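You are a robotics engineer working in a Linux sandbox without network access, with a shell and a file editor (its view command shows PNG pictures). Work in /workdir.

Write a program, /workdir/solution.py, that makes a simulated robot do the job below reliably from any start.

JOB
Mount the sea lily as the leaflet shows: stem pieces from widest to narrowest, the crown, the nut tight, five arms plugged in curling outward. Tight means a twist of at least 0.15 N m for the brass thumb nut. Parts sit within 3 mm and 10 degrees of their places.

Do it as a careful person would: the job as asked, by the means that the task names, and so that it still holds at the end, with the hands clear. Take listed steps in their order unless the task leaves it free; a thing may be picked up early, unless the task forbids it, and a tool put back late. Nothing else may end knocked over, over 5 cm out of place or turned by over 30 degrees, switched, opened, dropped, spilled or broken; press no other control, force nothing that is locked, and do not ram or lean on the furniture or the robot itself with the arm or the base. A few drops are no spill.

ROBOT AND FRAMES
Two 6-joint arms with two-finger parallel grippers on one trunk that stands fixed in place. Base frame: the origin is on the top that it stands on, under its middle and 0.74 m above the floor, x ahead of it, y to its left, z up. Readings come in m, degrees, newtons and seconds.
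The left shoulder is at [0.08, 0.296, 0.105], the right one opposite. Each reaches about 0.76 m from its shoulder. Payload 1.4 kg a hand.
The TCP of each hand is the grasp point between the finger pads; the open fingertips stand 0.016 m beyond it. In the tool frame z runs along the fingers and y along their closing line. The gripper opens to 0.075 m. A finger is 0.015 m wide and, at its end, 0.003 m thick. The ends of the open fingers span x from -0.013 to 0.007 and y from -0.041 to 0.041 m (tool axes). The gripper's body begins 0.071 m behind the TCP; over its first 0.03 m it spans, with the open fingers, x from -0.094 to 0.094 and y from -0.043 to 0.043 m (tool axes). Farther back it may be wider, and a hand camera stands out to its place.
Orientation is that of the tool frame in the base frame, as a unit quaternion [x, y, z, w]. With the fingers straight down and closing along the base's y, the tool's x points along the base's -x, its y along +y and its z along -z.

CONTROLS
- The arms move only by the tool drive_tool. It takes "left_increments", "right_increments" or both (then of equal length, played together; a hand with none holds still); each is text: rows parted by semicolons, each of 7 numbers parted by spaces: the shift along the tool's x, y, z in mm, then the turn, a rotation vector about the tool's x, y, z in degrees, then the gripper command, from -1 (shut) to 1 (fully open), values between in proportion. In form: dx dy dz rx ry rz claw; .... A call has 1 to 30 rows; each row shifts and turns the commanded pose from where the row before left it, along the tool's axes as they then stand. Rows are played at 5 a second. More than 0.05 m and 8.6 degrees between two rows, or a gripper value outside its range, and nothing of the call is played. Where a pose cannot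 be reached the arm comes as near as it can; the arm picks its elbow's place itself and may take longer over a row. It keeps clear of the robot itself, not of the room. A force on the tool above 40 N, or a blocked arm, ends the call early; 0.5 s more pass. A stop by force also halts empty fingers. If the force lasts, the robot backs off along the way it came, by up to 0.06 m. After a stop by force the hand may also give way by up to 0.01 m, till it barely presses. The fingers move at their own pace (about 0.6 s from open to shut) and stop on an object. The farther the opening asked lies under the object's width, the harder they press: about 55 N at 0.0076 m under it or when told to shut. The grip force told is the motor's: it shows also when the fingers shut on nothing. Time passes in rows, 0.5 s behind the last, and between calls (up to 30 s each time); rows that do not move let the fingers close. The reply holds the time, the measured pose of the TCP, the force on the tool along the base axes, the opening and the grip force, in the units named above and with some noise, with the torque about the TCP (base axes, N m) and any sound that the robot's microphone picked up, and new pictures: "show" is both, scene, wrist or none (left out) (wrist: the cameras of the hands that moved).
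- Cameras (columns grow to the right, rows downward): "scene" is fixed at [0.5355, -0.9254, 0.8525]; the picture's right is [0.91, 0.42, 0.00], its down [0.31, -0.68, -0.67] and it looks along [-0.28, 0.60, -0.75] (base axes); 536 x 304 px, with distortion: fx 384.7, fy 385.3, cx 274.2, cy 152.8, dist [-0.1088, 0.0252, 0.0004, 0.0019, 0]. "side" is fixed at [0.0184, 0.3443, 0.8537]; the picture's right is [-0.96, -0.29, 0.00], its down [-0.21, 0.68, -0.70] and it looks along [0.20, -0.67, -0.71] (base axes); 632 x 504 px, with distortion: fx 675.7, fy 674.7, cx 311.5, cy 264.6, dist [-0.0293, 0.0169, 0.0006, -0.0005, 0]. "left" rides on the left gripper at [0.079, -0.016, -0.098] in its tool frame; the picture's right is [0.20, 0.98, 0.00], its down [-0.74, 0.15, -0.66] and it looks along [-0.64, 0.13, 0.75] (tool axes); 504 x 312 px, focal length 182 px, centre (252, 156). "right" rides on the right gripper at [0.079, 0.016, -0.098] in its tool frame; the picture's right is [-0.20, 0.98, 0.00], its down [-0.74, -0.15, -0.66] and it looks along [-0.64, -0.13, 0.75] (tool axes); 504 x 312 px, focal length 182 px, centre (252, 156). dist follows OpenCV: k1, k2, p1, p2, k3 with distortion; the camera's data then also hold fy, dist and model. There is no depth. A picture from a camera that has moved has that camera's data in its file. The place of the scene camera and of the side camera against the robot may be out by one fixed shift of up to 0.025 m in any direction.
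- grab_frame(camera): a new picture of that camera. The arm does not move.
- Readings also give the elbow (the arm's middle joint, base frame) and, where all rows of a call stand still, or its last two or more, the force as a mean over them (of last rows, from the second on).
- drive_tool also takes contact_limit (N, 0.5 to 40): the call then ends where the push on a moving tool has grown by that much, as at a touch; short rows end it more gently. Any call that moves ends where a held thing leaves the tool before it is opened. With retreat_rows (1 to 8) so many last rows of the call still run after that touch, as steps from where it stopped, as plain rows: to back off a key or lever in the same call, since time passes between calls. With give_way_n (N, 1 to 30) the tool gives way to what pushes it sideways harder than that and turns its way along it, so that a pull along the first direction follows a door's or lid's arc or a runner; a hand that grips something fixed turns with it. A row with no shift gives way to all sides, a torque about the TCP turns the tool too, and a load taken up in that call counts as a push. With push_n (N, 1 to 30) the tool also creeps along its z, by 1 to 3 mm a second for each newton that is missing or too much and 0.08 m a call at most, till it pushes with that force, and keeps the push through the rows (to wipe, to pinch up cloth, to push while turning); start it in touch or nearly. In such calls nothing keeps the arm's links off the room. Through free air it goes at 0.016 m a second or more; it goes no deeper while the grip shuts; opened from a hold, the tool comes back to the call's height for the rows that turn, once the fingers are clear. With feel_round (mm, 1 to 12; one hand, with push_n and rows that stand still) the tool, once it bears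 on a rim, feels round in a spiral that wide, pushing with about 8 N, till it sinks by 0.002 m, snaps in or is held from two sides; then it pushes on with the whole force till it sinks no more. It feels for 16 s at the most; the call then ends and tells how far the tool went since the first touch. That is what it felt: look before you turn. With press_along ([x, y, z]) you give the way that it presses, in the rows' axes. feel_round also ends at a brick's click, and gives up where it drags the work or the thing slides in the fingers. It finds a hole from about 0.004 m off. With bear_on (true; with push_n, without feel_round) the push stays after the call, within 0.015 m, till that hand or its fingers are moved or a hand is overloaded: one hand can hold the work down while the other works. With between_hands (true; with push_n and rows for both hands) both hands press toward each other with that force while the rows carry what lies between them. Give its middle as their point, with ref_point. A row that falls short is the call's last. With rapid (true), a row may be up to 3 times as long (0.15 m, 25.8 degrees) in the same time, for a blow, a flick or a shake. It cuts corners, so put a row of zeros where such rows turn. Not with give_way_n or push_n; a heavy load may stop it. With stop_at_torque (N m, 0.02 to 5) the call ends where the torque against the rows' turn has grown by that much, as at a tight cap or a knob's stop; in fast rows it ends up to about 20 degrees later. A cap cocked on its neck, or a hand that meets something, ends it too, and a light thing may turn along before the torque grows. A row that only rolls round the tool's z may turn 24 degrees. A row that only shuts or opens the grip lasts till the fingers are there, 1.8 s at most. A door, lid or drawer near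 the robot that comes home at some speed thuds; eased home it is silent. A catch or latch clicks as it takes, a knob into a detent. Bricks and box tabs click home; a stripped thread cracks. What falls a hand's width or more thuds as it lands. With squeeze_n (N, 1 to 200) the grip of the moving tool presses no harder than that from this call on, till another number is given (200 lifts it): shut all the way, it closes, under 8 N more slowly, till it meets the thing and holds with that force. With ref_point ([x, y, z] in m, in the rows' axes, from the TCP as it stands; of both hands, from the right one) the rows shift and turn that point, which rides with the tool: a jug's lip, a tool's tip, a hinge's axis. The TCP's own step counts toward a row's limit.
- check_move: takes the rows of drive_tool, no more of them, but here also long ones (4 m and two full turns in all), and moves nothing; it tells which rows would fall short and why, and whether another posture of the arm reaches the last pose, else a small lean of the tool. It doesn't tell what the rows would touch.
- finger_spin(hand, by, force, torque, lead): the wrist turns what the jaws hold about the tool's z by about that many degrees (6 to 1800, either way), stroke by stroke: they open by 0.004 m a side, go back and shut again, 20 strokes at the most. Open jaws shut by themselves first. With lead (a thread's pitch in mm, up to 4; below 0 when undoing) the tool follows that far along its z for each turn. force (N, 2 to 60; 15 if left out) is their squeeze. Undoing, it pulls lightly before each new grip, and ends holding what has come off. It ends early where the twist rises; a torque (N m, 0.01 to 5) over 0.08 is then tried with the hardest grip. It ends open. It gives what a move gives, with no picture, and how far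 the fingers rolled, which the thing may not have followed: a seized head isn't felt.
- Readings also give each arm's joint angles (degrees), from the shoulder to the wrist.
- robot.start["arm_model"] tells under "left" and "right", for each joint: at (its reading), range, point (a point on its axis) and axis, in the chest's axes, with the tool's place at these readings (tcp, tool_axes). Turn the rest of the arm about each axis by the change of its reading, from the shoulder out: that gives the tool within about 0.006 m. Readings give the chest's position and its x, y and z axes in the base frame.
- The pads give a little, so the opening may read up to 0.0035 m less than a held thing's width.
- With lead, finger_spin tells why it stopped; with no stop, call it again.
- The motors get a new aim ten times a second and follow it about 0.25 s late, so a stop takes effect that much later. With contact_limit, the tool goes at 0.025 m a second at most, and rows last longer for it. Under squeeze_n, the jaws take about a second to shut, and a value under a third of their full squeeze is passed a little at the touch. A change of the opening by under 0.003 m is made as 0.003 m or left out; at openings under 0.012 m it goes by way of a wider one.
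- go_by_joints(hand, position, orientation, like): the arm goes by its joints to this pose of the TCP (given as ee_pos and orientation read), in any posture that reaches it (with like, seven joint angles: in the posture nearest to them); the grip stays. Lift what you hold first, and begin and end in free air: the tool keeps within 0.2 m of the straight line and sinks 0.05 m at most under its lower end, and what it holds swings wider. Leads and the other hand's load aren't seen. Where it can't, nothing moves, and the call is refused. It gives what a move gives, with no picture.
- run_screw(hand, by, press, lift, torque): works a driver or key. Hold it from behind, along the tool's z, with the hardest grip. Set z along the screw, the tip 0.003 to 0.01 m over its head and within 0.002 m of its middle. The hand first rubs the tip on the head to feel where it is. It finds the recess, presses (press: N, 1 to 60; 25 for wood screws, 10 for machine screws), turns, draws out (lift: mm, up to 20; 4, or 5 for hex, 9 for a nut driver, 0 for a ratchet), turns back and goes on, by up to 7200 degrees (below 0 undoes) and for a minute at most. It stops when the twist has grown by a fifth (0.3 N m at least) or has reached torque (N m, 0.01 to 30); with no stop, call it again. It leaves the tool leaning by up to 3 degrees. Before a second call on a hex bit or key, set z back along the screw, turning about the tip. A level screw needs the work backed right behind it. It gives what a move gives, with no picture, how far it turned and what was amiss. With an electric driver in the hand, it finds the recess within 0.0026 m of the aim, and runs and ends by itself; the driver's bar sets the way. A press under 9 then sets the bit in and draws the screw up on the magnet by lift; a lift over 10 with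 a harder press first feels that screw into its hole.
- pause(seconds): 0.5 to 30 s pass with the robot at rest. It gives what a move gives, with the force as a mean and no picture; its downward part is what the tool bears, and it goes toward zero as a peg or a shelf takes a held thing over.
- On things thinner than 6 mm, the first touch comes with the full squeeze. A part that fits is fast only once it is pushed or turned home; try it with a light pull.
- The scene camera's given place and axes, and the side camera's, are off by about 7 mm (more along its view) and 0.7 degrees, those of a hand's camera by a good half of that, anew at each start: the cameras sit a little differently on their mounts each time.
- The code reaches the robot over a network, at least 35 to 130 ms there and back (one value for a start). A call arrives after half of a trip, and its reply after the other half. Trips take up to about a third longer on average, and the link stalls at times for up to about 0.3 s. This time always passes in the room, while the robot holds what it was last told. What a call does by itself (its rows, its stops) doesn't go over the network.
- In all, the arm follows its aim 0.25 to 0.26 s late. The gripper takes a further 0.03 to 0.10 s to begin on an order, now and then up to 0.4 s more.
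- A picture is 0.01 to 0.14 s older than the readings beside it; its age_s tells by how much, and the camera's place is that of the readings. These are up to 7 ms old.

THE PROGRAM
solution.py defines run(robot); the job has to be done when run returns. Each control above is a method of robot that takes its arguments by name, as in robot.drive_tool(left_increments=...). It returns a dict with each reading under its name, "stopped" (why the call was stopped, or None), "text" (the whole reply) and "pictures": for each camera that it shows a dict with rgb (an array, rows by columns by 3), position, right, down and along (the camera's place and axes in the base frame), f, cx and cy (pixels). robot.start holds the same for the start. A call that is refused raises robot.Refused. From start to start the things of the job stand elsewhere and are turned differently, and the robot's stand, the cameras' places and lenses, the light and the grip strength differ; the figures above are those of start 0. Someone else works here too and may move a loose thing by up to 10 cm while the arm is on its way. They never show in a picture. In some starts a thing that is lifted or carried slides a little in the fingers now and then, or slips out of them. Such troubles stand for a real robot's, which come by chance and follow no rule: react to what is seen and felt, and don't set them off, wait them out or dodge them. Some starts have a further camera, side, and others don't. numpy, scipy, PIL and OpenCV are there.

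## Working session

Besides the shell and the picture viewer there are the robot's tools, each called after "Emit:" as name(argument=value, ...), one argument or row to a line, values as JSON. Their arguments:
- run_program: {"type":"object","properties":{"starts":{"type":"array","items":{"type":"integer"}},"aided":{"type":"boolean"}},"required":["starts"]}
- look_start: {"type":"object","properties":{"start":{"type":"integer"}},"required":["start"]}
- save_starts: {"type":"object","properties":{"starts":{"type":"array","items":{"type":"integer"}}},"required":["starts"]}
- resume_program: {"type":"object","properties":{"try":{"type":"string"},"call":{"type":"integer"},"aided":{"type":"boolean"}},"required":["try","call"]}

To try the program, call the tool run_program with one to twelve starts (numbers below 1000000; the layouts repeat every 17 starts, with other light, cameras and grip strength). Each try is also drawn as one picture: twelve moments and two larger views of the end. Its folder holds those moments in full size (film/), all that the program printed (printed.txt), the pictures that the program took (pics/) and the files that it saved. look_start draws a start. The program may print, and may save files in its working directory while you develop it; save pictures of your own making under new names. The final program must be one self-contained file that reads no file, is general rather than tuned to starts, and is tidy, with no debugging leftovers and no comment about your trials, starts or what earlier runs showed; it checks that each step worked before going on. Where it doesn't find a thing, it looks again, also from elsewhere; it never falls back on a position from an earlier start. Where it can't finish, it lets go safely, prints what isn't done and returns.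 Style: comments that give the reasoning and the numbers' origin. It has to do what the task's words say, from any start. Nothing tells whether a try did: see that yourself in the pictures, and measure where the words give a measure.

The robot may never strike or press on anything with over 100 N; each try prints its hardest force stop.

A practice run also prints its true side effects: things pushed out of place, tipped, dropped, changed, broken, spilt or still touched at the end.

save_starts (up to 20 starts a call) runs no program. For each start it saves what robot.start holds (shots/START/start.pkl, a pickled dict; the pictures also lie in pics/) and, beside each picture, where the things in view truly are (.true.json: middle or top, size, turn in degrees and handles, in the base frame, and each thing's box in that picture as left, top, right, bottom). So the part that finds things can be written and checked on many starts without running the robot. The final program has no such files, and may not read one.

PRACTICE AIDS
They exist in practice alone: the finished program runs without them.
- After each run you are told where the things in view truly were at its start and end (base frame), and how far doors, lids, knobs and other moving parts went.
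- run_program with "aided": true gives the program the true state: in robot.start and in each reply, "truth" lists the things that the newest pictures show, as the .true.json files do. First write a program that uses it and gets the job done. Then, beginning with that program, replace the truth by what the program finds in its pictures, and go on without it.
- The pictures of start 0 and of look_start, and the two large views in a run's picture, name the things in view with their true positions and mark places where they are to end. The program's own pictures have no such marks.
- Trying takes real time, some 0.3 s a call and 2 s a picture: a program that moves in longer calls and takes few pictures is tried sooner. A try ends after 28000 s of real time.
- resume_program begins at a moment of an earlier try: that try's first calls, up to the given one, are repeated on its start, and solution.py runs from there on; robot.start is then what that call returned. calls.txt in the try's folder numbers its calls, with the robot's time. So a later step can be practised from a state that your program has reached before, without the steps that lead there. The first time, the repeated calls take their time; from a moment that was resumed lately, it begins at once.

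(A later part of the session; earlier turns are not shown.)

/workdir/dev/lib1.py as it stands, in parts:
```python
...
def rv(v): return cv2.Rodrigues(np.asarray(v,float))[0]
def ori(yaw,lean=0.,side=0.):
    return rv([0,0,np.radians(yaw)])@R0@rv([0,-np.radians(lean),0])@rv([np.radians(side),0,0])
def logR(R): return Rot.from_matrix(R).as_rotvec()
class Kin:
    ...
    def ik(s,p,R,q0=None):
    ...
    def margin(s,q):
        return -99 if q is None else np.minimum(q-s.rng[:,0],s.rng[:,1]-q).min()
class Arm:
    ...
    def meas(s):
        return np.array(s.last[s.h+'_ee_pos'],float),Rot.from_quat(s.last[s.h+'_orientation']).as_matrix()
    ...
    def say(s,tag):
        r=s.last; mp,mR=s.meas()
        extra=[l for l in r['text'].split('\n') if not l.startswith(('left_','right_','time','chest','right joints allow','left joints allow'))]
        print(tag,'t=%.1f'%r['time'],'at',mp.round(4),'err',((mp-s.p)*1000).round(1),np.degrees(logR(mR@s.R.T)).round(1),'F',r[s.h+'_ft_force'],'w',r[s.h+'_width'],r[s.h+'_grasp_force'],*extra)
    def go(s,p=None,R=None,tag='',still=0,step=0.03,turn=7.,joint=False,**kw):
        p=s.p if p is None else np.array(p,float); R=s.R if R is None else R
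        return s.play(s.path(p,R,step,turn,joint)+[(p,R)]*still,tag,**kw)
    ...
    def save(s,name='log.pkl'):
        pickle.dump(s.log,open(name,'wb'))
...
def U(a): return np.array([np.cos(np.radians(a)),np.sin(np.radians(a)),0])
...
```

View /workdir/pics/v.png

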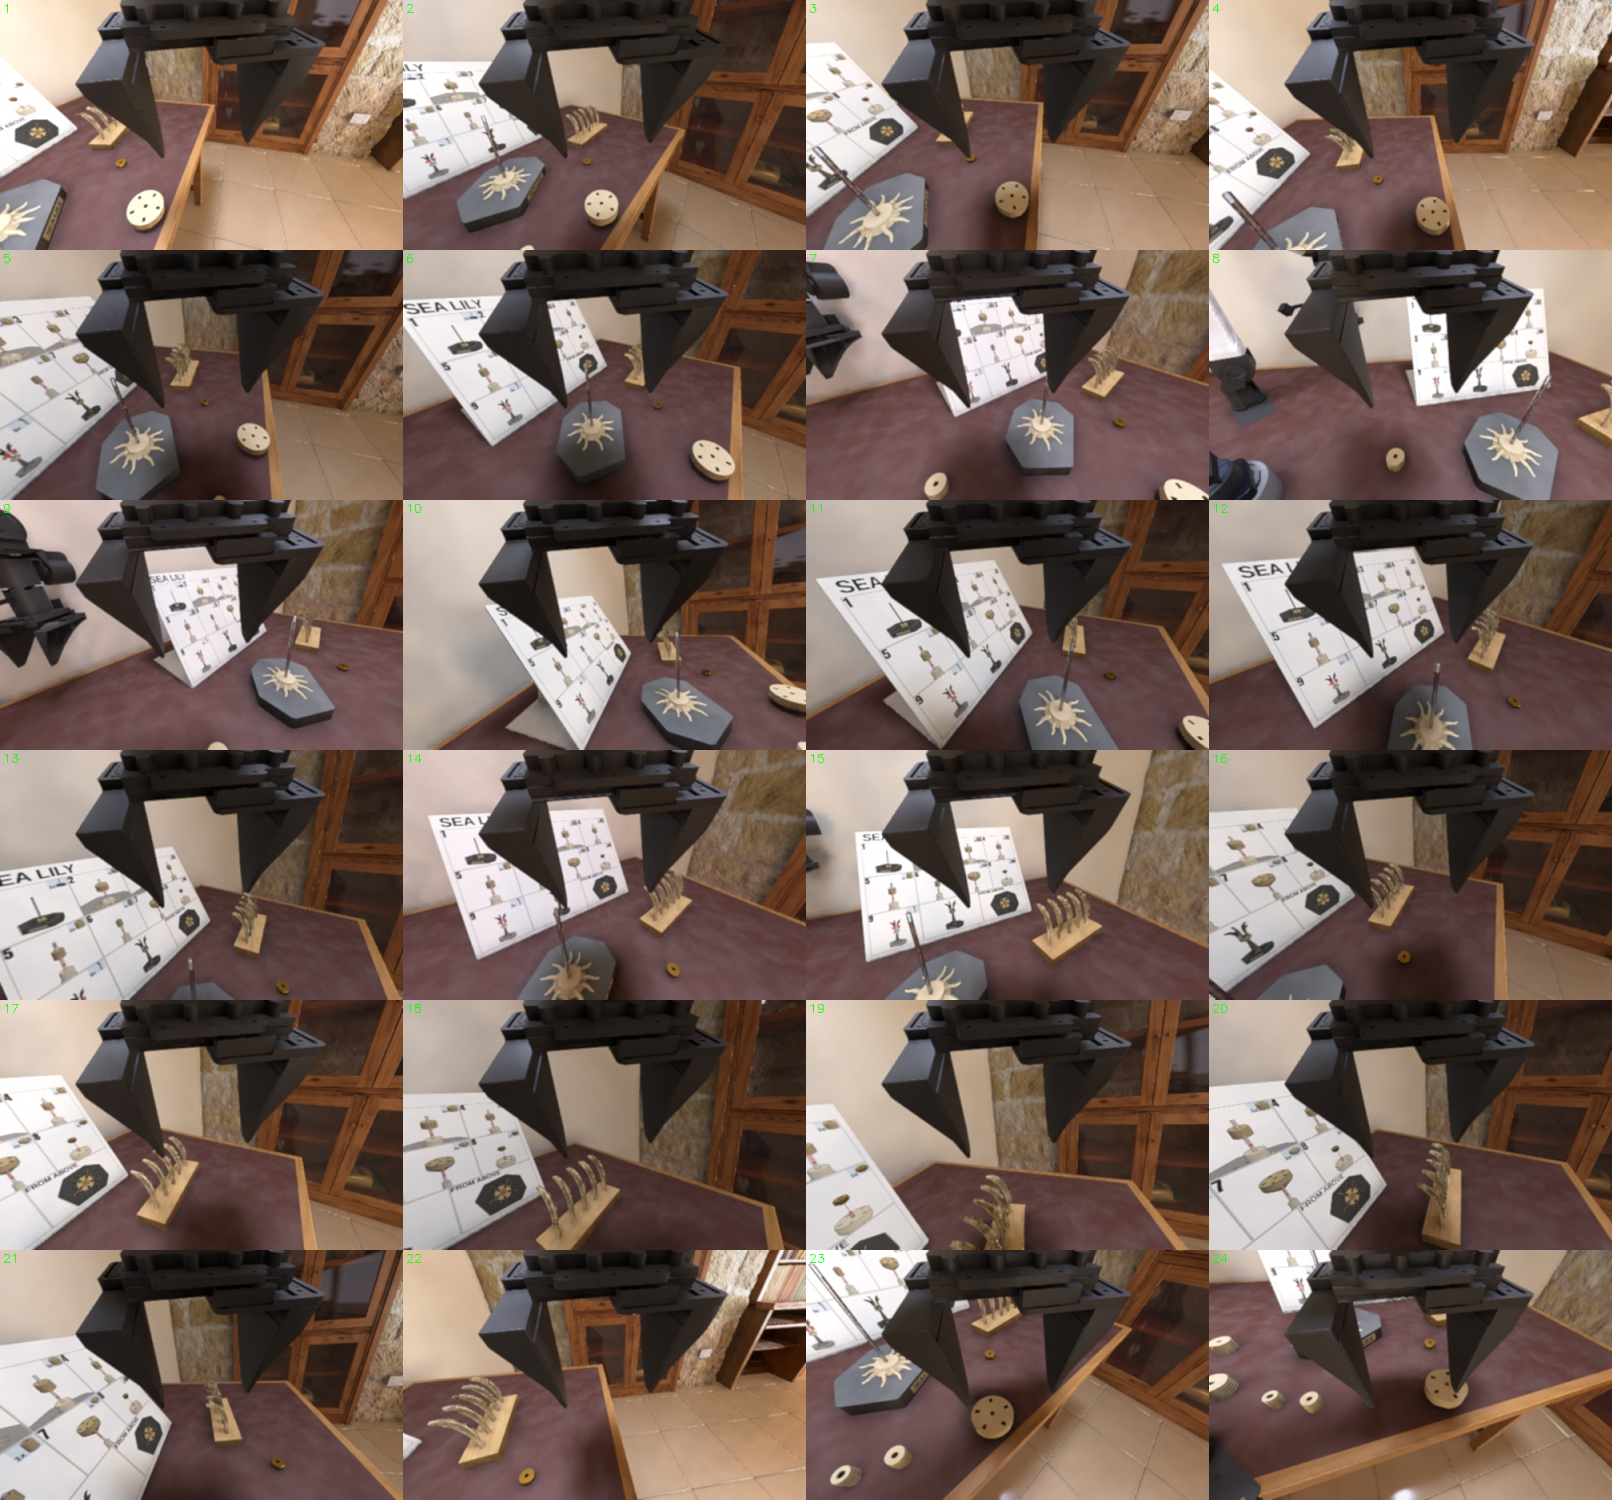

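```bash
cd /workdir/dev; cat > e5.py <<'E'
import re
def run(robot):
    a=Arm(robot)
    try:
        p,R=a.meas()
        a.go(p+Z*0.03,ori(-30,5),tag='up',quiet=True)
        a.go([0.27,-0.3,0.12],ori(0,0),joint=True,quiet=True) if False else a.go(np.array([0.06,-0.3,0.12])+U(-35)*0.25,ori(-35,0),joint=True,quiet=True)
        def chk(P):
            rows=[];p0,R0_=a.p,a.R
            for p,R in P:
                rows.append([*(R0_.T@(p-p0)*1000),*np.degrees(logR(R0_.T@R)),1]);p0,R0_=p,R
            return robot.check_move(right_increments=';'.join(' '.join('%.3f'%v for v in x) for x in rows))
        res=[]
        S=np.array([0.06,-0.3,0.018])
        for az in (20,):
          for r in (0.083,0.1,0.12):
            for tilt in (0,10,20,30,40):
                line=''
                for dy in range(-120,121,15):
                    # the hand's body is tipped away from the pedestal
                    p=S+U(az)*r;R=rv(U(az+90)*np.radians(tilt))@ori(az+dy,0)
                    q=a.K.ik(p,R,[az,10,30,60,90,-dy])
                    if a.K.margin(q)<0: line+='x';continue
                    c=chk([(S+U(az)*0.25+Z*0.03,ori(az+np.clip(dy,-100,100),0)),(p+U(az)*0.1+Z*0.02,R),(p+Z*0.02,R),(p,R)])
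                    t=c['text'];m=re.search(r'short: row (\d)',t)
                    line+='.' if not m else m.group(1) if 'body' in t else '?'
                    res.append((az,r,tilt,dy,q,t))
                print(az,r,'%2d'%tilt,line)
        pickle.dump(res,open('chk.pkl','wb'))
    finally:
        a.save()
E
cat lib1.py e5.py > ../solution.py
```

```text
(no output)
```

Emit:
run_program(
  starts=[10],
  aided=true,
)

```text
start 10: the program ran to its end; ended at 19 s after 257 calls; force stops 0; side effects: none; picture: runs/007_start10/film.png
truly, at the start (base frame, m): sea lily base middle [0.34, -0.251, 0.088], turned -64.0 degrees; widest stem piece middle [0.134, -0.262, 0.01], turned -58.0 degrees; wide stem piece middle [0.237, -0.131, 0.01], turned -50.0 degrees; middling stem piece middle [0.149, -0.046, 0.01], turned -9.0 degrees; narrow stem piece middle [0.241, -0.407, 0.01], turned -66.0 degrees; narrowest stem piece middle [0.181, -0.19, 0.01], turned -67.0 degrees; sea lily crown middle [0.376, -0.489, 0.015], turned -53.0 degrees; feathery arm middle [0.567, -0.356, 0.056], turned 17.0 degrees; feathery arm middle [0.577, -0.389, 0.056], turned 17.0 degrees; feathery arm middle [0.587, -0.421, 0.056], turned 17.0 degrees; feathery arm middle [0.597, -0.454, 0.056], turned 17.0 degrees; feathery arm middle [0.607, -0.486, 0.056], turned 17.0 degrees; brass thumb nut middle [0.317, -0.4, 0.006], turned -115.0 degrees; arm holder middle [0.569, -0.427, 0.011], turned -73.0 degrees
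truly, at the end (base frame, m): sea lily base middle [0.34, -0.251, 0.088], turned -64.0 degrees; widest stem piece middle [0.134, -0.262, 0.01], turned -58.0 degrees; wide stem piece middle [0.237, -0.131, 0.01], turned -50.0 degrees; middling stem piece middle [0.149, -0.046, 0.01], turned -9.0 degrees; narrow stem piece middle [0.241, -0.407, 0.01], turned -66.0 degrees; narrowest stem piece middle [0.181, -0.19, 0.01], turned -67.0 degrees; sea lily crown middle [0.376, -0.489, 0.015], turned -53.0 degrees; feathery arm middle [0.567, -0.356, 0.056], turned 17.0 degrees; feathery arm middle [0.577, -0.389, 0.056], turned 17.0 degrees; feathery arm middle [0.587, -0.421, 0.056], turned 17.0 degrees; feathery arm middle [0.597, -0.454, 0.056], turned 17.0 degrees; feathery arm middle [0.607, -0.486, 0.056], turned 17.0 degrees; brass thumb nut middle [0.317, -0.4, 0.006], turned -115.0 degrees; arm holder middle [0.569, -0.427, 0.011], turned -73.0 degrees; sea lily leaflet middle [0.613, -0.137, 0.133], turned -45.0 degrees
20 0.083  0 33333333333333333
20 0.083 10 333333.3333333333
20 0.083 20 33333..4333333333
20 0.083 30 33333...333.33333
20 0.083 40 3333....44..33333
20 0.1  0 33333343333333333
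20 0.1 10 33333..3333.33333
20 0.1 20 3333....333..3333
20 0.1 30 3.......44......3
20 0.1 40 .................
20 0.12  0 3333...3333433333
20 0.12 10 33......333....33
20 0.12 20 3.......44......3
20 0.12 30 .................
20 0.12 40 ??.............??
```

```bash
mkdir -p /workdir/src && cd /workdir/src && cat > a_core.py <<'E'
import cv2
import numpy as np
from scipy.ndimage import gaussian_filter1d
from scipy.spatial.transform import Rotation

UP = np.array([0.0, 0.0, 1.0])
EYE = np.eye(3)


class Trouble(Exception):
    """A step could not be done or did not work."""


# ---------------------------------------------------------------- geometry

def rot(vector):
    return cv2.Rodrigues(np.asarray(vector, float))[0]


def rotvec(matrix):
    return Rotation.from_matrix(matrix).as_rotvec()


def frame(position, axes=EYE):
    pose = np.eye(4)
    pose[:3, :3], pose[:3, 3] = axes, position
    return pose


def place(pose, points):
    """Points given in a frame, seen from outside it."""
    return np.asarray(points) @ pose[:3, :3].T + pose[:3, 3]


def inverse(pose):
    return frame(-pose[:3, :3].T @ pose[:3, 3], pose[:3, :3].T)


def shifted(pose, by):
    return frame(pose[:3, 3] + by, pose[:3, :3])


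def gap(a, b):
    """Shift and turn (base axes) that take pose a to pose b."""
    return np.r_[b[:3, 3] - a[:3, 3], rotvec(b[:3, :3] @ a[:3, :3].T)]


def stepped(pose, by):
    return frame(pose[:3, 3] + by[:3], rot(by[3:]) @ pose[:3, :3])


def heading(degrees):
    a = np.radians(degrees)
    return np.stack([np.cos(a), np.sin(a), np.zeros_like(a)], -1)


def bearing(vector):
    return np.degrees(np.arctan2(vector[1], vector[0]))


def wrap(degrees, period=360):
    return (degrees + period / 2) % period - period / 2


def yawed(degrees):
    return rot(UP * np.radians(degrees))


def facing(yaw, lean):
    """Tool axes with a level closing line: the hand camera looks toward yaw, and the
    fingers lean that way from straight down."""
    return yawed(yaw) @ np.diag([-1.0, 1.0, -1.0]) @ rot([0, -np.radians(lean), 0])


def norm(vector):
    return np.linalg.norm(vector, axis=-1)


# ---------------------------------------------------------------- the arm

class Kinematics:
    """The right arm as the motors see it. Angles are in radians."""
    JOINTS = [0, 1, 3, 4, 5, 6]  # the third reading is a joint that this arm lacks

    def __init__(self, start):
        model, chest = start['arm_model']['right'], np.array(start['chest position'])
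        self.zero = np.radians(model['at'])[self.JOINTS]
        self.limits = np.radians(model['range'])[self.JOINTS]
        self.points = np.array(model['point'])[self.JOINTS] + chest
        axes = np.array(model['axis'])[self.JOINTS]
        self.axes = axes / norm(axes)[:, None]
        self.tool = frame(model['tcp'] + chest, Rotation.from_matrix(np.array(model['tool_axes']).T).as_matrix())
        self.foot = self.points[0] * [1, 1, 0]

    def chain(self, q):
        """The tool's pose, and each joint's axis and point."""
        turn, shift, axes, points = EYE, np.zeros(3), np.zeros((6, 3)), np.zeros((6, 3))
        for k in range(6):
            axes[k], points[k] = turn @ self.axes[k], turn @ self.points[k] + shift
            turn = turn @ rot(self.axes[k] * (q[k] - self.zero[k]))
            shift = points[k] - turn @ self.points[k]
        return frame(shift, turn) @ self.tool, axes, points

    def jacobian(self, q):
        pose, axes, points = self.chain(q)
        return pose, np.vstack([np.cross(axes, pose[:3, 3] - points).T, axes.T])

    def solve(self, pose, near=None):
        """Joint angles for a pose, elbow up, or None. The limits are not looked at."""
        if near is None:
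            turn = bearing(pose[:3, 3] - self.foot)
            near = np.radians([turn, 15, 80, 60, 90, wrap(turn - bearing(pose[:3, 1]) + 90)])
        q = np.array(near, float)
        for _ in range(40):
            now, jac = self.jacobian(q)
            error = gap(now, pose)
            if np.abs(error).max() < 1e-5:
                return q
            step = jac.T @ np.linalg.solve(jac @ jac.T + 1e-5 * np.eye(6), error)
            q += step * min(1, 0.45 / np.abs(step).max())
        return None

    def room(self, q):
        """Degrees left to the nearest joint limit."""
        if q is None:
            return -99
        return np.degrees(np.minimum(q - self.limits[:, 0], self.limits[:, 1] - q).min())


class Model:
    """Where the hand and its camera truly are, given the motors' readings.

    The stand leans, each joint has a false zero, sags under its load and has play, and the
    camera sits a little off its drawn place. All of it is new at each start and is found by
    calibrate(). The figures are the typical value and the spread of each kind of error.
    """
    ZERO, SAG, SLACK, PLAY, STAND, MOUNT = (slice(0, 6), slice(6, 12), slice(12, 18), slice(18, 24),
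                                            slice(24, 30), slice(30, 36))
    DEG = np.pi / 180
    TYPICAL = np.r_[np.array([0, 0, 0, -2.5, 0, 0]) * DEG,
                    np.array([0, 0.04, 0.15, 0.35, 1.0, 0.5]) * DEG,
                    np.zeros(6),
                    np.array([-0.11, 0, 0, 0, 0, 0]) * DEG,
                    -0.008, 0, 0.003, 0, -0.6 * DEG, 0,
                    np.zeros(6)]
    SPREAD = np.r_[np.array([0.001, 0.7, 1, 2, 2, 4]) * DEG,
                   np.array([0.001, 0.1, 0.15, 0.4, 1.0, 1.0]) * DEG,
                   np.array([0.001, 0.1, 0.001, 0.3, 0.5, 0.5]) * DEG,
                   np.array([0.1, 0.05, 0.05, 0.05, 0.1, 0.1]) * DEG,
                   1e-5, 1e-5, 0.006, 0.5 * DEG, 0.5 * DEG, 0.001 * DEG,
                   [0.004] * 3, [0.4 * DEG] * 3]
    MASSES = np.array([1.4, 1.0, 0.45, 0.4, 0.6])  # kg, upper arm to hand; only their ratios matter

    def __init__(self, start):
        self.arm = Kinematics(start)
        self.drawn_mount = inverse(self.arm.tool) @ camera_pose(start['pictures']['right'])
        self.x = self.TYPICAL.copy()

    def joints(self, reply):
        """Joint angles, finer than their readings: the tool's and the camera's poses tell more digits."""
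        q = np.radians(reply['right_joint angles'])[Kinematics.JOINTS]
        pose, jac = self.arm.jacobian(q)
        told = frame(reply['right_ee_pos'], Rotation.from_quat(reply['right_orientation']).as_matrix())
        rows = [(np.eye(6), np.zeros(6), [6e-4] * 6), (jac, gap(pose, told), [1e-4] * 3 + [8e-4] * 3)]
        if 'right' in reply.get('pictures', {}):
            told = camera_pose(reply['pictures']['right']) @ inverse(self.drawn_mount)
            rows.append((jac, gap(pose, told), [1e-4] * 3 + [1e-4] * 3))
        a = np.vstack([j / np.array(s)[:, None] for j, _, s in rows])
        return q + np.linalg.lstsq(a, np.concatenate([e / s for _, e, s in rows]), rcond=None)[0]

    def errors(self, q, side, x):
        """True minus read joint angles; side tells which way each joint last turned."""
        pose, axes, at = self.arm.chain(q)
        middles = np.array([(at[1] + at[2]) / 2, (at[2] + at[3]) / 2, (at[3] + at[4]) / 2,
                            at[5], at[5] + 0.02 * pose[:3, 2]])
        levers = np.cross(UP, axes)
        carried = np.arange(1, 6)[None] >= np.arange(6)[:, None]
        torque = -9.81 * (carried * self.MASSES * np.einsum('jmk,jk->jm', middles - at[:, None], levers)).sum(1)
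        return x[self.ZERO] + x[self.SAG] * torque + x[self.SLACK] * np.tanh(torque / 0.1) + x[self.PLAY] * side

    def stand(self, x):
        at = self.arm.points[0]
        return stepped(frame(at), x[self.STAND]) @ frame(-at)

    def tool(self, q, side=0, x=None):
        x = self.x if x is None else x
        return self.stand(x) @ self.arm.chain(q + self.errors(q, side, x))[0]

    def mount(self, x=None):
        return stepped(self.drawn_mount, (self.x if x is None else x)[self.MOUNT])

    def readings_for(self, pose, side=0, near=None):
        """The joint readings at which the tool truly has this pose, or None."""
        true = self.arm.solve(inverse(self.stand(self.x)) @ pose, near)
        if true is None:
            return None
        return true - self.errors(true - self.errors(true, side, self.x), side, self.x)


def camera_pose(picture):
    axes = np.array([picture['right'], picture['down'], picture['along']]).T
    return frame(picture['position'], Rotation.from_matrix(axes).as_matrix())

E
cat > ../dev/e6.py <<'E'
def run(robot):
    a=Arm(robot)
    def look(r,az,z,dyaw,lean,side=0,tag='c'):
        p=np.array([0.06,-0.3,z])+U(az)*r
        try: a.go(p,ori(az+dyaw,lean,side),tag=tag,show='wrist',still=2,joint=True,quiet=True)
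        except ValueError as e: print(tag,r,az,z,dyaw,lean,e)
        if a.last['stopped'] or 'out of reach' in a.last['text']: a.say(str((r,az,z,dyaw,lean)))
    try:
        for v in [(0.27,-60,0.15,45,0),(0.25,-60,0.15,100,0),(0.2,-55,0.2,45,20),(0.17,-30,0.165,0,0),(0.16,0,0.165,0,0),(0.16,35,0.165,0,0),
           (0.17,65,0.165,0,0),(0.23,65,0.15,-100,0),(0.22,55,0.21,-50,28),(0.25,30,0.22,-35,30),(0.24,5,0.25,0,32),(0.27,-15,0.22,35,27),
           (0.3,-35,0.195,20,15),(0.37,-35,0.2,35,30),(0.38,-15,0.22,-15,27)]: look(*v)
        T={t['name']:t for l in a.log for t in l['reply'].get('truth',[])}
        def pol(n):
            c=np.array(T[n]['centre'])-[0.06,-0.3,0];return np.hypot(*c[:2]),np.degrees(np.arctan2(c[1],c[0]))
        r,az=pol('arm holder')
        look(min(r-0.06,0.45),az-8,0.16,20,25,tag='h')
        look(min(r-0.08,0.45),az+3,0.17,-20,25,tag='h')
        r,az=pol('sea lily base')
        look(r,az,0.215,-25,25,tag='r');look(r,az,0.215,25,25,tag='r')
        r,az=pol('sea lily crown')
        look(r-0.02,az,0.19,0,20,tag='u');look(r,az,0.08,0,12,tag='p')
        r,az=pol('brass thumb nut')
        look(r,az,0.07,0,10,tag='p')
    finally:
        a.save()
E
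cat ../dev/lib1.py ../dev/e6.py > ../solution.py
```

```text
(no output)
```

Emit:
run_program(
  starts=[0,1,2,4,5,6,7,9,10,12,14,16],
  aided=true,
)

```text
start 0: the program ran to its end; ended at 50 s after 22 calls; force stops 0; side effects: none; picture: runs/008_start0/film.png
truly, at the start (base frame, m): sea lily base middle [0.33, -0.26, 0.088], turned -54.0 degrees; widest stem piece middle [0.163, -0.26, 0.01], turned -56.0 degrees; wide stem piece middle [0.236, -0.085, 0.01], turned -50.0 degrees; middling stem piece middle [0.102, -0.186, 0.01], turned -78.0 degrees; narrow stem piece middle [0.153, -0.389, 0.01], turned -59.0 degrees; narrowest stem piece middle [0.283, -0.115, 0.01], turned -17.0 degrees; sea lily crown middle [0.317, -0.536, 0.015], turned -9.0 degrees; feathery arm middle [0.468, -0.415, 0.056], turned 67.0 degrees; feathery arm middle [0.5, -0.428, 0.056], turned 67.0 degrees; feathery arm middle [0.531, -0.442, 0.056], turned 67.0 degrees; feathery arm middle [0.562, -0.455, 0.056], turned 67.0 degrees; feathery arm middle [0.594, -0.468, 0.056], turned 67.0 degrees; brass thumb nut middle [0.239, -0.422, 0.006], turned -122.0 degrees; arm holder middle [0.524, -0.459, 0.011], turned -23.0 degrees
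truly, at the end (base frame, m): sea lily base middle [0.33, -0.26, 0.088], turned -54.0 degrees; widest stem piece middle [0.163, -0.26, 0.01], turned -56.0 degrees; wide stem piece middle [0.236, -0.085, 0.01], turned -50.0 degrees; middling stem piece middle [0.102, -0.186, 0.01], turned -78.0 degrees; narrow stem piece middle [0.153, -0.389, 0.01], turned -59.0 degrees; narrowest stem piece middle [0.283, -0.115, 0.01], turned -17.0 degrees; sea lily crown middle [0.317, -0.536, 0.015], turned -9.0 degrees; feathery arm middle [0.468, -0.415, 0.056], turned 67.0 degrees; feathery arm middle [0.5, -0.428, 0.056], turned 67.0 degrees; feathery arm middle [0.531, -0.442, 0.056], turned 67.0 degrees; feathery arm middle [0.562, -0.455, 0.056], turned 67.0 degrees; feathery arm middle [0.594, -0.468, 0.056], turned 67.0 degrees; brass thumb nut middle [0.239, -0.422, 0.006], turned -122.0 degrees; arm holder middle [0.524, -0.459, 0.011], turned -23.0 degrees; sea lily leaflet middle [0.595, -0.152, 0.133], turned -52.0 degrees

start 1: the program ran to its end; ended at 49 s after 22 calls; force stops 0; side effects: none; picture: runs/008_start1/film.png
truly, at the start (base frame, m): sea lily base middle [0.358, -0.306, 0.088], turned -45.0 degrees; widest stem piece middle [0.246, -0.226, 0.01], turned -60.0 degrees; wide stem piece middle [0.213, -0.091, 0.01], turned -57.0 degrees; middling stem piece middle [0.137, -0.18, 0.01], turned -26.0 degrees; narrow stem piece middle [0.184, -0.149, 0.01], turned -31.0 degrees; narrowest stem piece middle [0.331, -0.144, 0.01], turned -51.0 degrees; sea lily crown middle [0.357, -0.532, 0.015], turned -53.0 degrees; feathery arm middle [0.466, -0.42, 0.056], turned 53.0 degrees; feathery arm middle [0.493, -0.44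, 0.056], turned 53.0 degrees; feathery arm middle [0.52, -0.46, 0.056], turned 53.0 degrees; feathery arm middle [0.547, -0.48, 0.056], turned 53.0 degrees; feathery arm middle [0.575, -0.501, 0.056], turned 53.0 degrees; brass thumb nut middle [0.304, -0.422, 0.006], turned -101.0 degrees; sea lily leaflet middle [0.49, -0.017, 0.133], turned -41.0 degrees; arm holder middle [0.509, -0.475, 0.011], turned -37.0 degrees
truly, at the end (base frame, m): sea lily base middle [0.358, -0.306, 0.088], turned -45.0 degrees; widest stem piece middle [0.246, -0.226, 0.01], turned -60.0 degrees; wide stem piece middle [0.213, -0.091, 0.01], turned -57.0 degrees; middling stem piece middle [0.137, -0.18, 0.01], turned -26.0 degrees; narrow stem piece middle [0.184, -0.149, 0.01], turned -31.0 degrees; narrowest stem piece middle [0.331, -0.144, 0.01], turned -51.0 degrees; sea lily crown middle [0.357, -0.532, 0.015], turned -53.0 degrees; feathery arm middle [0.466, -0.42, 0.056], turned 53.0 degrees; feathery arm middle [0.493, -0.44, 0.056], turned 53.0 degrees; feathery arm middle [0.52, -0.46, 0.056], turned 53.0 degrees; feathery arm middle [0.547, -0.48, 0.056], turned 53.0 degrees; feathery arm middle [0.575, -0.501, 0.056], turned 53.0 degrees; brass thumb nut middle [0.247, -0.458, 0.006], turned -106.0 degrees; arm holder middle [0.509, -0.475, 0.011], turned -37.0 degrees; sea lily leaflet middle [0.49, -0.017, 0.133], turned -41.0 degrees

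start 2: the program ran to its end; ended at 49 s after 22 calls; force stops 0; side effects: none; picture: runs/008_start2/film.png
truly, at the start (base frame, m): sea lily base middle [0.361, -0.298, 0.088], turned -53.0 degrees; widest stem piece middle [0.223, -0.361, 0.01], turned -82.0 degrees; wide stem piece middle [0.142, -0.254, 0.01], turned -49.0 degrees; middling stem piece middle [0.096, -0.181, 0.01], turned -8.0 degrees; narrow stem piece middle [0.157, -0.388, 0.01], turned -23.0 degrees; narrowest stem piece middle [0.244, -0.124, 0.01], turned -9.0 degrees; sea lily crown middle [0.361, -0.538, 0.015], turned -37.0 degrees; feathery arm middle [0.438, -0.417, 0.056], turned 47.0 degrees; feathery arm middle [0.463, -0.44, 0.056], turned 47.0 degrees; feathery arm middle [0.487, -0.463, 0.056], turned 47.0 degrees; feathery arm middle [0.512, -0.487, 0.056], turned 47.0 degrees; feathery arm middle [0.537, -0.51, 0.056], turned 47.0 degrees; brass thumb nut middle [0.273, -0.452, 0.006], turned -162.0 degrees; arm holder middle [0.475, -0.477, 0.011], turned -43.0 degrees
truly, at the end (base frame, m): sea lily base middle [0.361, -0.298, 0.088], turned -53.0 degrees; wide stem piece middle [0.142, -0.254, 0.01], turned -49.0 degrees; middling stem piece middle [0.096, -0.181, 0.01], turned -8.0 degrees; narrow stem piece middle [0.157, -0.388, 0.01], turned -23.0 degrees; narrowest stem piece middle [0.244, -0.124, 0.01], turned -9.0 degrees; sea lily crown middle [0.361, -0.538, 0.015], turned -37.0 degrees; feathery arm middle [0.438, -0.417, 0.056], turned 47.0 degrees; feathery arm middle [0.463, -0.44, 0.056], turned 47.0 degrees; feathery arm middle [0.487, -0.463, 0.056], turned 47.0 degrees; feathery arm middle [0.512, -0.487, 0.056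], turned 47.0 degrees; feathery arm middle [0.537, -0.51, 0.056], turned 47.0 degrees; brass thumb nut middle [0.273, -0.452, 0.006], turned -162.0 degrees; arm holder middle [0.475, -0.477, 0.011], turned -43.0 degrees; sea lily leaflet middle [0.525, -0.168, 0.133], turned -47.0 degrees

start 4: the program ran to its end; ended at 48 s after 22 calls; force stops 0; side effects: none; picture: runs/008_start4/film.png
truly, at the start (base frame, m): sea lily base middle [0.338, -0.247, 0.088], turned -32.0 degrees; widest stem piece middle [0.155, -0.276, 0.01], turned -26.0 degrees; wide stem piece middle [0.227, -0.093, 0.01], turned -29.0 degrees; middling stem piece middle [0.076, -0.125, 0.01], turned -29.0 degrees; narrow stem piece middle [0.24, -0.375, 0.01], turned -26.0 degrees; narrowest stem piece middle [0.176, -0.161, 0.01], turned -37.0 degrees; sea lily crown middle [0.301, -0.523, 0.015], turned -45.0 degrees; feathery arm middle [0.506, -0.383, 0.056], turned 15.0 degrees; feathery arm middle [0.515, -0.415, 0.056], turned 15.0 degrees; feathery arm middle [0.524, -0.448, 0.056], turned 15.0 degrees; feathery arm middle [0.532, -0.481, 0.056], turned 15.0 degrees; feathery arm middle [0.541, -0.514, 0.056], turned 15.0 degrees; brass thumb nut middle [0.194, -0.425, 0.006], turned -130.0 degrees; arm holder middle [0.506, -0.453, 0.011], turned -75.0 degrees; sea lily leaflet middle [0.502, -0.124, 0.133], turned -45.0 degrees
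truly, at the end (base frame, m): sea lily base middle [0.338, -0.247, 0.088], turned -32.0 degrees; widest stem piece middle [0.155, -0.276, 0.01], turned -26.0 degrees; wide stem piece middle [0.227, -0.093, 0.01], turned -29.0 degrees; middling stem piece middle [0.076, -0.125, 0.01], turned -29.0 degrees; narrow stem piece middle [0.24, -0.375, 0.01], turned -26.0 degrees; narrowest stem piece middle [0.176, -0.161, 0.01], turned -37.0 degrees; sea lily crown middle [0.301, -0.523, 0.015], turned -45.0 degrees; feathery arm middle [0.506, -0.383, 0.056], turned 15.0 degrees; feathery arm middle [0.515, -0.415, 0.056], turned 15.0 degrees; feathery arm middle [0.524, -0.448, 0.056], turned 15.0 degrees; feathery arm middle [0.532, -0.481, 0.056], turned 15.0 degrees; feathery arm middle [0.541, -0.514, 0.056], turned 15.0 degrees; brass thumb nut middle [0.194, -0.425, 0.006], turned -130.0 degrees; arm holder middle [0.506, -0.453, 0.011], turned -75.0 degrees; sea lily leaflet middle [0.502, -0.124, 0.133], turned -45.0 degrees

start 5: the program ran to its end; ended at 48 s after 22 calls; force stops 0; side effects: none; picture: runs/008_start5/film.png
truly, at the start (base frame, m): sea lily base middle [0.382, -0.355, 0.088], turned -72.0 degrees; widest stem piece middle [0.161, -0.348, 0.01], turned -59.0 degrees; wide stem piece middle [0.333, -0.191, 0.01], turned -69.0 degrees; middling stem piece middle [0.18, -0.156, 0.01], turned -27.0 degrees; narrow stem piece middle [0.268, -0.468, 0.01], turned -43.0 degrees; narrowest stem piece middle [0.215, -0.282, 0.01], turned -56.0 degrees; sea lily crown middle [0.463, -0.537, 0.015], turned -73.0 degrees; feathery arm middle [0.591, -0.446, 0.056], turned 75.0 degrees; feathery arm middle [0.624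, -0.455, 0.056], turned 75.0 degrees; feathery arm middle [0.657, -0.464, 0.056], turned 75.0 degrees; feathery arm middle [0.69, -0.472, 0.056], turned 75.0 degrees; feathery arm middle [0.723, -0.481, 0.056], turned 75.0 degrees; brass thumb nut middle [0.308, -0.514, 0.006], turned -106.0 degrees; clamp thumb nut middle [-0.113, 0.17, 0.007], turned -135.0 degrees
truly, at the end (base frame, m): sea lily base middle [0.382, -0.355, 0.088], turned -72.0 degrees; widest stem piece middle [0.161, -0.348, 0.01], turned -59.0 degrees; wide stem piece middle [0.333, -0.191, 0.01], turned -69.0 degrees; middling stem piece middle [0.18, -0.156, 0.01], turned -27.0 degrees; narrow stem piece middle [0.268, -0.468, 0.01], turned -43.0 degrees; narrowest stem piece middle [0.215, -0.282, 0.01], turned -56.0 degrees; sea lily crown middle [0.463, -0.537, 0.015], turned -73.0 degrees; feathery arm middle [0.591, -0.446, 0.056], turned 75.0 degrees; feathery arm middle [0.624, -0.455, 0.056], turned 75.0 degrees; feathery arm middle [0.657, -0.464, 0.056], turned 75.0 degrees; feathery arm middle [0.69, -0.472, 0.056], turned 75.0 degrees; feathery arm middle [0.723, -0.481, 0.056], turned 75.0 degrees; brass thumb nut middle [0.308, -0.514, 0.006], turned -106.0 degrees; arm holder middle [0.652, -0.482, 0.011], turned -15.0 degrees; clamp thumb nut middle [-0.113, 0.17, 0.007], turned -135.0 degrees

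start 6: the program ran to its end; ended at 49 s after 22 calls; force stops 0; side effects: none; picture: runs/008_start6/film.png
truly, at the start (base frame, m): sea lily base middle [0.338, -0.255, 0.088], turned -44.0 degrees; widest stem piece middle [0.159, -0.268, 0.01], turned -32.0 degrees; wide stem piece middle [0.247, -0.162, 0.01], turned -58.0 degrees; middling stem piece middle [0.132, -0.099, 0.01], turned -79.0 degrees; narrow stem piece middle [0.158, -0.357, 0.01], turned -63.0 degrees; narrowest stem piece middle [0.213, -0.117, 0.01], turned -63.0 degrees; sea lily crown middle [0.305, -0.485, 0.015], turned -53.0 degrees; feathery arm middle [0.486, -0.403, 0.056], turned 22.0 degrees; feathery arm middle [0.498, -0.434, 0.056], turned 22.0 degrees; feathery arm middle [0.511, -0.466, 0.056], turned 22.0 degrees; feathery arm middle [0.523, -0.498, 0.056], turned 22.0 degrees; feathery arm middle [0.536, -0.529, 0.056], turned 22.0 degrees; brass thumb nut middle [0.238, -0.422, 0.006], turned -125.0 degrees; arm holder middle [0.494, -0.473, 0.011], turned -68.0 degrees; sea lily leaflet middle [0.456, -0.07, 0.133], turned -54.0 degrees
truly, at the end (base frame, m): sea lily base middle [0.338, -0.255, 0.088], turned -44.0 degrees; widest stem piece middle [0.159, -0.268, 0.01], turned -32.0 degrees; wide stem piece middle [0.247, -0.162, 0.01], turned -58.0 degrees; middling stem piece middle [0.132, -0.099, 0.01], turned -79.0 degrees; narrow stem piece middle [0.158, -0.357, 0.01], turned -63.0 degrees; narrowest stem piece middle [0.213, -0.117, 0.01], turned -63.0 degrees; sea lily crown middle [0.305, -0.485, 0.015], turned -53.0 degrees; feathery arm middle [0.486, -0.403, 0.056], turned 22.0 degrees; feathery arm middle [0.498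, -0.434, 0.056], turned 22.0 degrees; feathery arm middle [0.511, -0.466, 0.056], turned 22.0 degrees; feathery arm middle [0.523, -0.498, 0.056], turned 22.0 degrees; feathery arm middle [0.536, -0.529, 0.056], turned 22.0 degrees; brass thumb nut middle [0.238, -0.422, 0.006], turned -125.0 degrees; arm holder middle [0.494, -0.473, 0.011], turned -68.0 degrees; sea lily leaflet middle [0.456, -0.07, 0.133], turned -54.0 degrees

start 7: the program ran to its end; ended at 47 s after 22 calls; force stops 0; side effects: none; picture: runs/008_start7/film.png
truly, at the start (base frame, m): sea lily base middle [0.366, -0.255, 0.088], turned -62.0 degrees; widest stem piece middle [0.181, -0.246, 0.01], turned -46.0 degrees; wide stem piece middle [0.303, -0.081, 0.01], turned -25.0 degrees; middling stem piece middle [0.127, -0.094, 0.01], turned -13.0 degrees; narrow stem piece middle [0.149, -0.357, 0.01], turned -11.0 degrees; narrowest stem piece middle [0.199, -0.155, 0.01], turned -62.0 degrees; sea lily crown middle [0.411, -0.507, 0.015], turned -32.0 degrees; feathery arm middle [0.462, -0.396, 0.056], turned 70.0 degrees; feathery arm middle [0.494, -0.407, 0.056], turned 70.0 degrees; feathery arm middle [0.526, -0.418, 0.056], turned 70.0 degrees; feathery arm middle [0.558, -0.43, 0.056], turned 70.0 degrees; feathery arm middle [0.59, -0.441, 0.056], turned 70.0 degrees; brass thumb nut middle [0.326, -0.429, 0.006], turned -161.0 degrees; arm holder middle [0.52, -0.436, 0.011], turned -20.0 degrees
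truly, at the end (base frame, m): sea lily base middle [0.366, -0.255, 0.088], turned -62.0 degrees; widest stem piece middle [0.181, -0.246, 0.01], turned -46.0 degrees; wide stem piece middle [0.303, -0.081, 0.01], turned -25.0 degrees; middling stem piece middle [0.127, -0.094, 0.01], turned -13.0 degrees; narrow stem piece middle [0.149, -0.357, 0.01], turned -11.0 degrees; narrowest stem piece middle [0.199, -0.155, 0.01], turned -62.0 degrees; sea lily crown middle [0.411, -0.507, 0.015], turned -32.0 degrees; feathery arm middle [0.462, -0.396, 0.056], turned 70.0 degrees; feathery arm middle [0.494, -0.407, 0.056], turned 70.0 degrees; feathery arm middle [0.526, -0.418, 0.056], turned 70.0 degrees; feathery arm middle [0.558, -0.43, 0.056], turned 70.0 degrees; feathery arm middle [0.59, -0.441, 0.056], turned 70.0 degrees; brass thumb nut middle [0.326, -0.429, 0.006], turned -161.0 degrees; arm holder middle [0.52, -0.436, 0.011], turned -20.0 degrees; sea lily leaflet middle [0.597, -0.16, 0.133], turned -50.0 degrees

start 9: the program ran to its end; ended at 49 s after 22 calls; force stops 0; side effects: none; picture: runs/008_start9/film.png
truly, at the start (base frame, m): sea lily base middle [0.323, -0.278, 0.088], turned -8.0 degrees; widest stem piece middle [0.135, -0.23, 0.01], turned -30.0 degrees; wide stem piece middle [0.188, -0.128, 0.01], turned -45.0 degrees; middling stem piece middle [0.116, -0.174, 0.01], turned -38.0 degrees; narrow stem piece middle [0.182, -0.366, 0.01], turned -60.0 degrees; narrowest stem piece middle [0.16, -0.319, 0.01], turned -54.0 degrees; sea lily crown middle [0.236, -0.477, 0.015], turned -41.0 degrees; feathery arm middle [0.508, -0.415, 0.056], turned 55.0 degrees; feathery arm middle [0.535, -0.434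, 0.056], turned 55.0 degrees; feathery arm middle [0.563, -0.454, 0.056], turned 55.0 degrees; feathery arm middle [0.591, -0.474, 0.056], turned 55.0 degrees; feathery arm middle [0.619, -0.493, 0.056], turned 55.0 degrees; brass thumb nut middle [0.387, -0.454, 0.006], turned -121.0 degrees; arm holder middle [0.552, -0.469, 0.011], turned -35.0 degrees
truly, at the end (base frame, m): sea lily base middle [0.323, -0.278, 0.088], turned -8.0 degrees; widest stem piece middle [0.135, -0.23, 0.01], turned -30.0 degrees; wide stem piece middle [0.188, -0.128, 0.01], turned -45.0 degrees; middling stem piece middle [0.116, -0.174, 0.01], turned -38.0 degrees; narrow stem piece middle [0.182, -0.366, 0.01], turned -60.0 degrees; narrowest stem piece middle [0.16, -0.319, 0.01], turned -54.0 degrees; sea lily crown middle [0.236, -0.477, 0.015], turned -41.0 degrees; feathery arm middle [0.508, -0.415, 0.056], turned 55.0 degrees; feathery arm middle [0.535, -0.434, 0.056], turned 55.0 degrees; feathery arm middle [0.563, -0.454, 0.056], turned 55.0 degrees; feathery arm middle [0.591, -0.474, 0.056], turned 55.0 degrees; feathery arm middle [0.619, -0.493, 0.056], turned 55.0 degrees; brass thumb nut middle [0.387, -0.454, 0.006], turned -121.0 degrees; arm holder middle [0.552, -0.469, 0.011], turned -35.0 degrees; sea lily leaflet middle [0.549, -0.142, 0.133], turned -42.0 degrees

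start 10: the program ran to its end; ended at 48 s after 22 calls; force stops 0; side effects: none; picture: runs/008_start10/film.png
truly, at the start (base frame, m): sea lily base middle [0.34, -0.251, 0.088], turned -64.0 degrees; widest stem piece middle [0.134, -0.262, 0.01], turned -58.0 degrees; wide stem piece middle [0.237, -0.131, 0.01], turned -50.0 degrees; middling stem piece middle [0.149, -0.046, 0.01], turned -9.0 degrees; narrow stem piece middle [0.241, -0.407, 0.01], turned -66.0 degrees; narrowest stem piece middle [0.181, -0.19, 0.01], turned -67.0 degrees; sea lily crown middle [0.376, -0.489, 0.015], turned -53.0 degrees; feathery arm middle [0.567, -0.356, 0.056], turned 17.0 degrees; feathery arm middle [0.577, -0.389, 0.056], turned 17.0 degrees; feathery arm middle [0.587, -0.421, 0.056], turned 17.0 degrees; feathery arm middle [0.597, -0.454, 0.056], turned 17.0 degrees; feathery arm middle [0.607, -0.486, 0.056], turned 17.0 degrees; brass thumb nut middle [0.317, -0.4, 0.006], turned -115.0 degrees; arm holder middle [0.569, -0.427, 0.011], turned -73.0 degrees
truly, at the end (base frame, m): sea lily base middle [0.34, -0.251, 0.088], turned -64.0 degrees; widest stem piece middle [0.134, -0.262, 0.01], turned -58.0 degrees; wide stem piece middle [0.237, -0.131, 0.01], turned -50.0 degrees; middling stem piece middle [0.149, -0.046, 0.01], turned -9.0 degrees; narrow stem piece middle [0.241, -0.407, 0.01], turned -66.0 degrees; narrowest stem piece middle [0.181, -0.19, 0.01], turned -67.0 degrees; sea lily crown middle [0.376, -0.489, 0.015], turned -53.0 degrees; feathery arm middle [0.567, -0.356, 0.056], turned 17.0 degrees; feathery arm middle [0.577, -0.389, 0.056], turned 17.0 degrees; feathery arm middle [0.587, -0.421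, 0.056], turned 17.0 degrees; feathery arm middle [0.597, -0.454, 0.056], turned 17.0 degrees; feathery arm middle [0.607, -0.486, 0.056], turned 17.0 degrees; brass thumb nut middle [0.317, -0.4, 0.006], turned -115.0 degrees; arm holder middle [0.569, -0.427, 0.011], turned -73.0 degrees; sea lily leaflet middle [0.613, -0.137, 0.133], turned -45.0 degrees

start 12: the program ran to its end; ended at 48 s after 22 calls; force stops 0; side effects: none; picture: runs/008_start12/film.png
truly, at the start (base frame, m): sea lily base middle [0.368, -0.281, 0.088], turned -78.0 degrees; widest stem piece middle [0.214, -0.364, 0.01], turned -28.0 degrees; wide stem piece middle [0.294, -0.055, 0.01], turned -40.0 degrees; middling stem piece middle [0.105, -0.186, 0.01], turned -68.0 degrees; narrow stem piece middle [0.164, -0.289, 0.01], turned -38.0 degrees; narrowest stem piece middle [0.199, -0.151, 0.01], turned -11.0 degrees; sea lily crown middle [0.423, -0.503, 0.015], turned -55.0 degrees; feathery arm middle [0.546, -0.387, 0.056], turned 34.0 degrees; feathery arm middle [0.565, -0.416, 0.056], turned 34.0 degrees; feathery arm middle [0.584, -0.444, 0.056], turned 34.0 degrees; feathery arm middle [0.603, -0.472, 0.056], turned 34.0 degrees; feathery arm middle [0.622, -0.5, 0.056], turned 34.0 degrees; brass thumb nut middle [0.268, -0.432, 0.006], turned -118.0 degrees; arm holder middle [0.569, -0.454, 0.011], turned -56.0 degrees; sea lily leaflet middle [0.588, -0.095, 0.133], turned -43.0 degrees
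truly, at the end (base frame, m): sea lily base middle [0.368, -0.281, 0.088], turned -78.0 degrees; widest stem piece middle [0.214, -0.364, 0.01], turned -28.0 degrees; wide stem piece middle [0.294, -0.055, 0.01], turned -40.0 degrees; middling stem piece middle [0.105, -0.186, 0.01], turned -68.0 degrees; narrow stem piece middle [0.164, -0.289, 0.01], turned -38.0 degrees; narrowest stem piece middle [0.199, -0.151, 0.01], turned -11.0 degrees; sea lily crown middle [0.423, -0.503, 0.015], turned -55.0 degrees; feathery arm middle [0.546, -0.387, 0.056], turned 34.0 degrees; feathery arm middle [0.565, -0.416, 0.056], turned 34.0 degrees; feathery arm middle [0.584, -0.444, 0.056], turned 34.0 degrees; feathery arm middle [0.603, -0.472, 0.056], turned 34.0 degrees; feathery arm middle [0.622, -0.5, 0.056], turned 34.0 degrees; brass thumb nut middle [0.268, -0.432, 0.006], turned -118.0 degrees; arm holder middle [0.569, -0.454, 0.011], turned -56.0 degrees; sea lily leaflet middle [0.588, -0.095, 0.133], turned -43.0 degrees

start 14: the program ran to its end; ended at 48 s after 22 calls; force stops 0; side effects: none; picture: runs/008_start14/film.png
truly, at the start (base frame, m): sea lily base middle [0.421, -0.342, 0.088], turned -31.0 degrees; widest stem piece middle [0.227, -0.468, 0.01], turned -45.0 degrees; wide stem piece middle [0.324, -0.246, 0.01], turned -55.0 degrees; middling stem piece middle [0.202, -0.137, 0.01], turned -71.0 degrees; narrow stem piece middle [0.197, -0.361, 0.01], turned -21.0 degrees; narrowest stem piece middle [0.311, -0.392, 0.01], turned -59.0 degrees; sea lily crown middle [0.401, -0.531, 0.015], turned -83.0 degrees; feathery arm middle [0.526, -0.439, 0.056], turned 77.0 degrees; feathery arm middle [0.559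, -0.447, 0.056], turned 77.0 degrees; feathery arm middle [0.593, -0.455, 0.056], turned 77.0 degrees; feathery arm middle [0.626, -0.463, 0.056], turned 77.0 degrees; feathery arm middle [0.659, -0.47, 0.056], turned 77.0 degrees; brass thumb nut middle [0.309, -0.458, 0.006], turned -145.0 degrees; arm holder middle [0.588, -0.473, 0.011], turned -13.0 degrees
truly, at the end (base frame, m): sea lily base middle [0.421, -0.342, 0.088], turned -31.0 degrees; widest stem piece middle [0.227, -0.468, 0.01], turned -45.0 degrees; wide stem piece middle [0.324, -0.246, 0.01], turned -55.0 degrees; middling stem piece middle [0.202, -0.137, 0.01], turned -71.0 degrees; narrow stem piece middle [0.197, -0.361, 0.01], turned -21.0 degrees; narrowest stem piece middle [0.311, -0.392, 0.01], turned -59.0 degrees; sea lily crown middle [0.401, -0.531, 0.015], turned -83.0 degrees; feathery arm middle [0.526, -0.439, 0.056], turned 77.0 degrees; feathery arm middle [0.559, -0.447, 0.056], turned 77.0 degrees; feathery arm middle [0.593, -0.455, 0.056], turned 77.0 degrees; feathery arm middle [0.626, -0.463, 0.056], turned 77.0 degrees; feathery arm middle [0.659, -0.47, 0.056], turned 77.0 degrees; brass thumb nut middle [0.309, -0.458, 0.006], turned -145.0 degrees; arm holder middle [0.588, -0.473, 0.011], turned -13.0 degrees; sea lily leaflet middle [0.564, -0.172, 0.133], turned -44.0 degrees

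start 16: the program ran to its end; ended at 48 s after 22 calls; force stops 0; side effects: none; picture: runs/008_start16/film.png
truly, at the start (base frame, m): sea lily base middle [0.338, -0.31, 0.088], turned -39.0 degrees; widest stem piece middle [0.133, -0.359, 0.01], turned -73.0 degrees; wide stem piece middle [0.147, -0.102, 0.01], turned -48.0 degrees; middling stem piece middle [0.234, -0.23, 0.01], turned -38.0 degrees; narrow stem piece middle [0.166, -0.418, 0.01], turned -20.0 degrees; narrowest stem piece middle [0.245, -0.182, 0.01], turned -19.0 degrees; sea lily crown middle [0.372, -0.511, 0.015], turned -29.0 degrees; feathery arm middle [0.467, -0.41, 0.056], turned 42.0 degrees; feathery arm middle [0.489, -0.435, 0.056], turned 42.0 degrees; feathery arm middle [0.512, -0.46, 0.056], turned 42.0 degrees; feathery arm middle [0.535, -0.485, 0.056], turned 42.0 degrees; feathery arm middle [0.558, -0.511, 0.056], turned 42.0 degrees; brass thumb nut middle [0.258, -0.377, 0.006], turned -134.0 degrees; sea lily leaflet middle [0.483, -0.043, 0.133], turned -47.0 degrees; arm holder middle [0.499, -0.473, 0.011], turned -48.0 degrees
truly, at the end (base frame, m): sea lily base middle [0.338, -0.31, 0.088], turned -39.0 degrees; widest stem piece middle [0.133, -0.359, 0.01], turned -73.0 degrees; wide stem piece middle [0.147, -0.102, 0.01], turned -48.0 degrees; middling stem piece middle [0.234, -0.23, 0.01], turned -38.0 degrees; narrow stem piece middle [0.166, -0.418, 0.01], turned -20.0 degrees; narrowest stem piece middle [0.245, -0.182, 0.01], turned -19.0 degrees; sea lily crown middle [0.372, -0.511, 0.015], turned -29.0 degrees; feathery arm middle [0.467, -0.41, 0.056], turned 42.0 degrees; feathery arm middle [0.489, -0.435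, 0.056], turned 42.0 degrees; feathery arm middle [0.512, -0.46, 0.056], turned 42.0 degrees; feathery arm middle [0.535, -0.485, 0.056], turned 42.0 degrees; feathery arm middle [0.558, -0.511, 0.056], turned 42.0 degrees; brass thumb nut middle [0.258, -0.377, 0.006], turned -134.0 degrees; arm holder middle [0.499, -0.473, 0.011], turned -48.0 degrees; sea lily leaflet middle [0.483, -0.043, 0.133], turned -47.0 degrees
```

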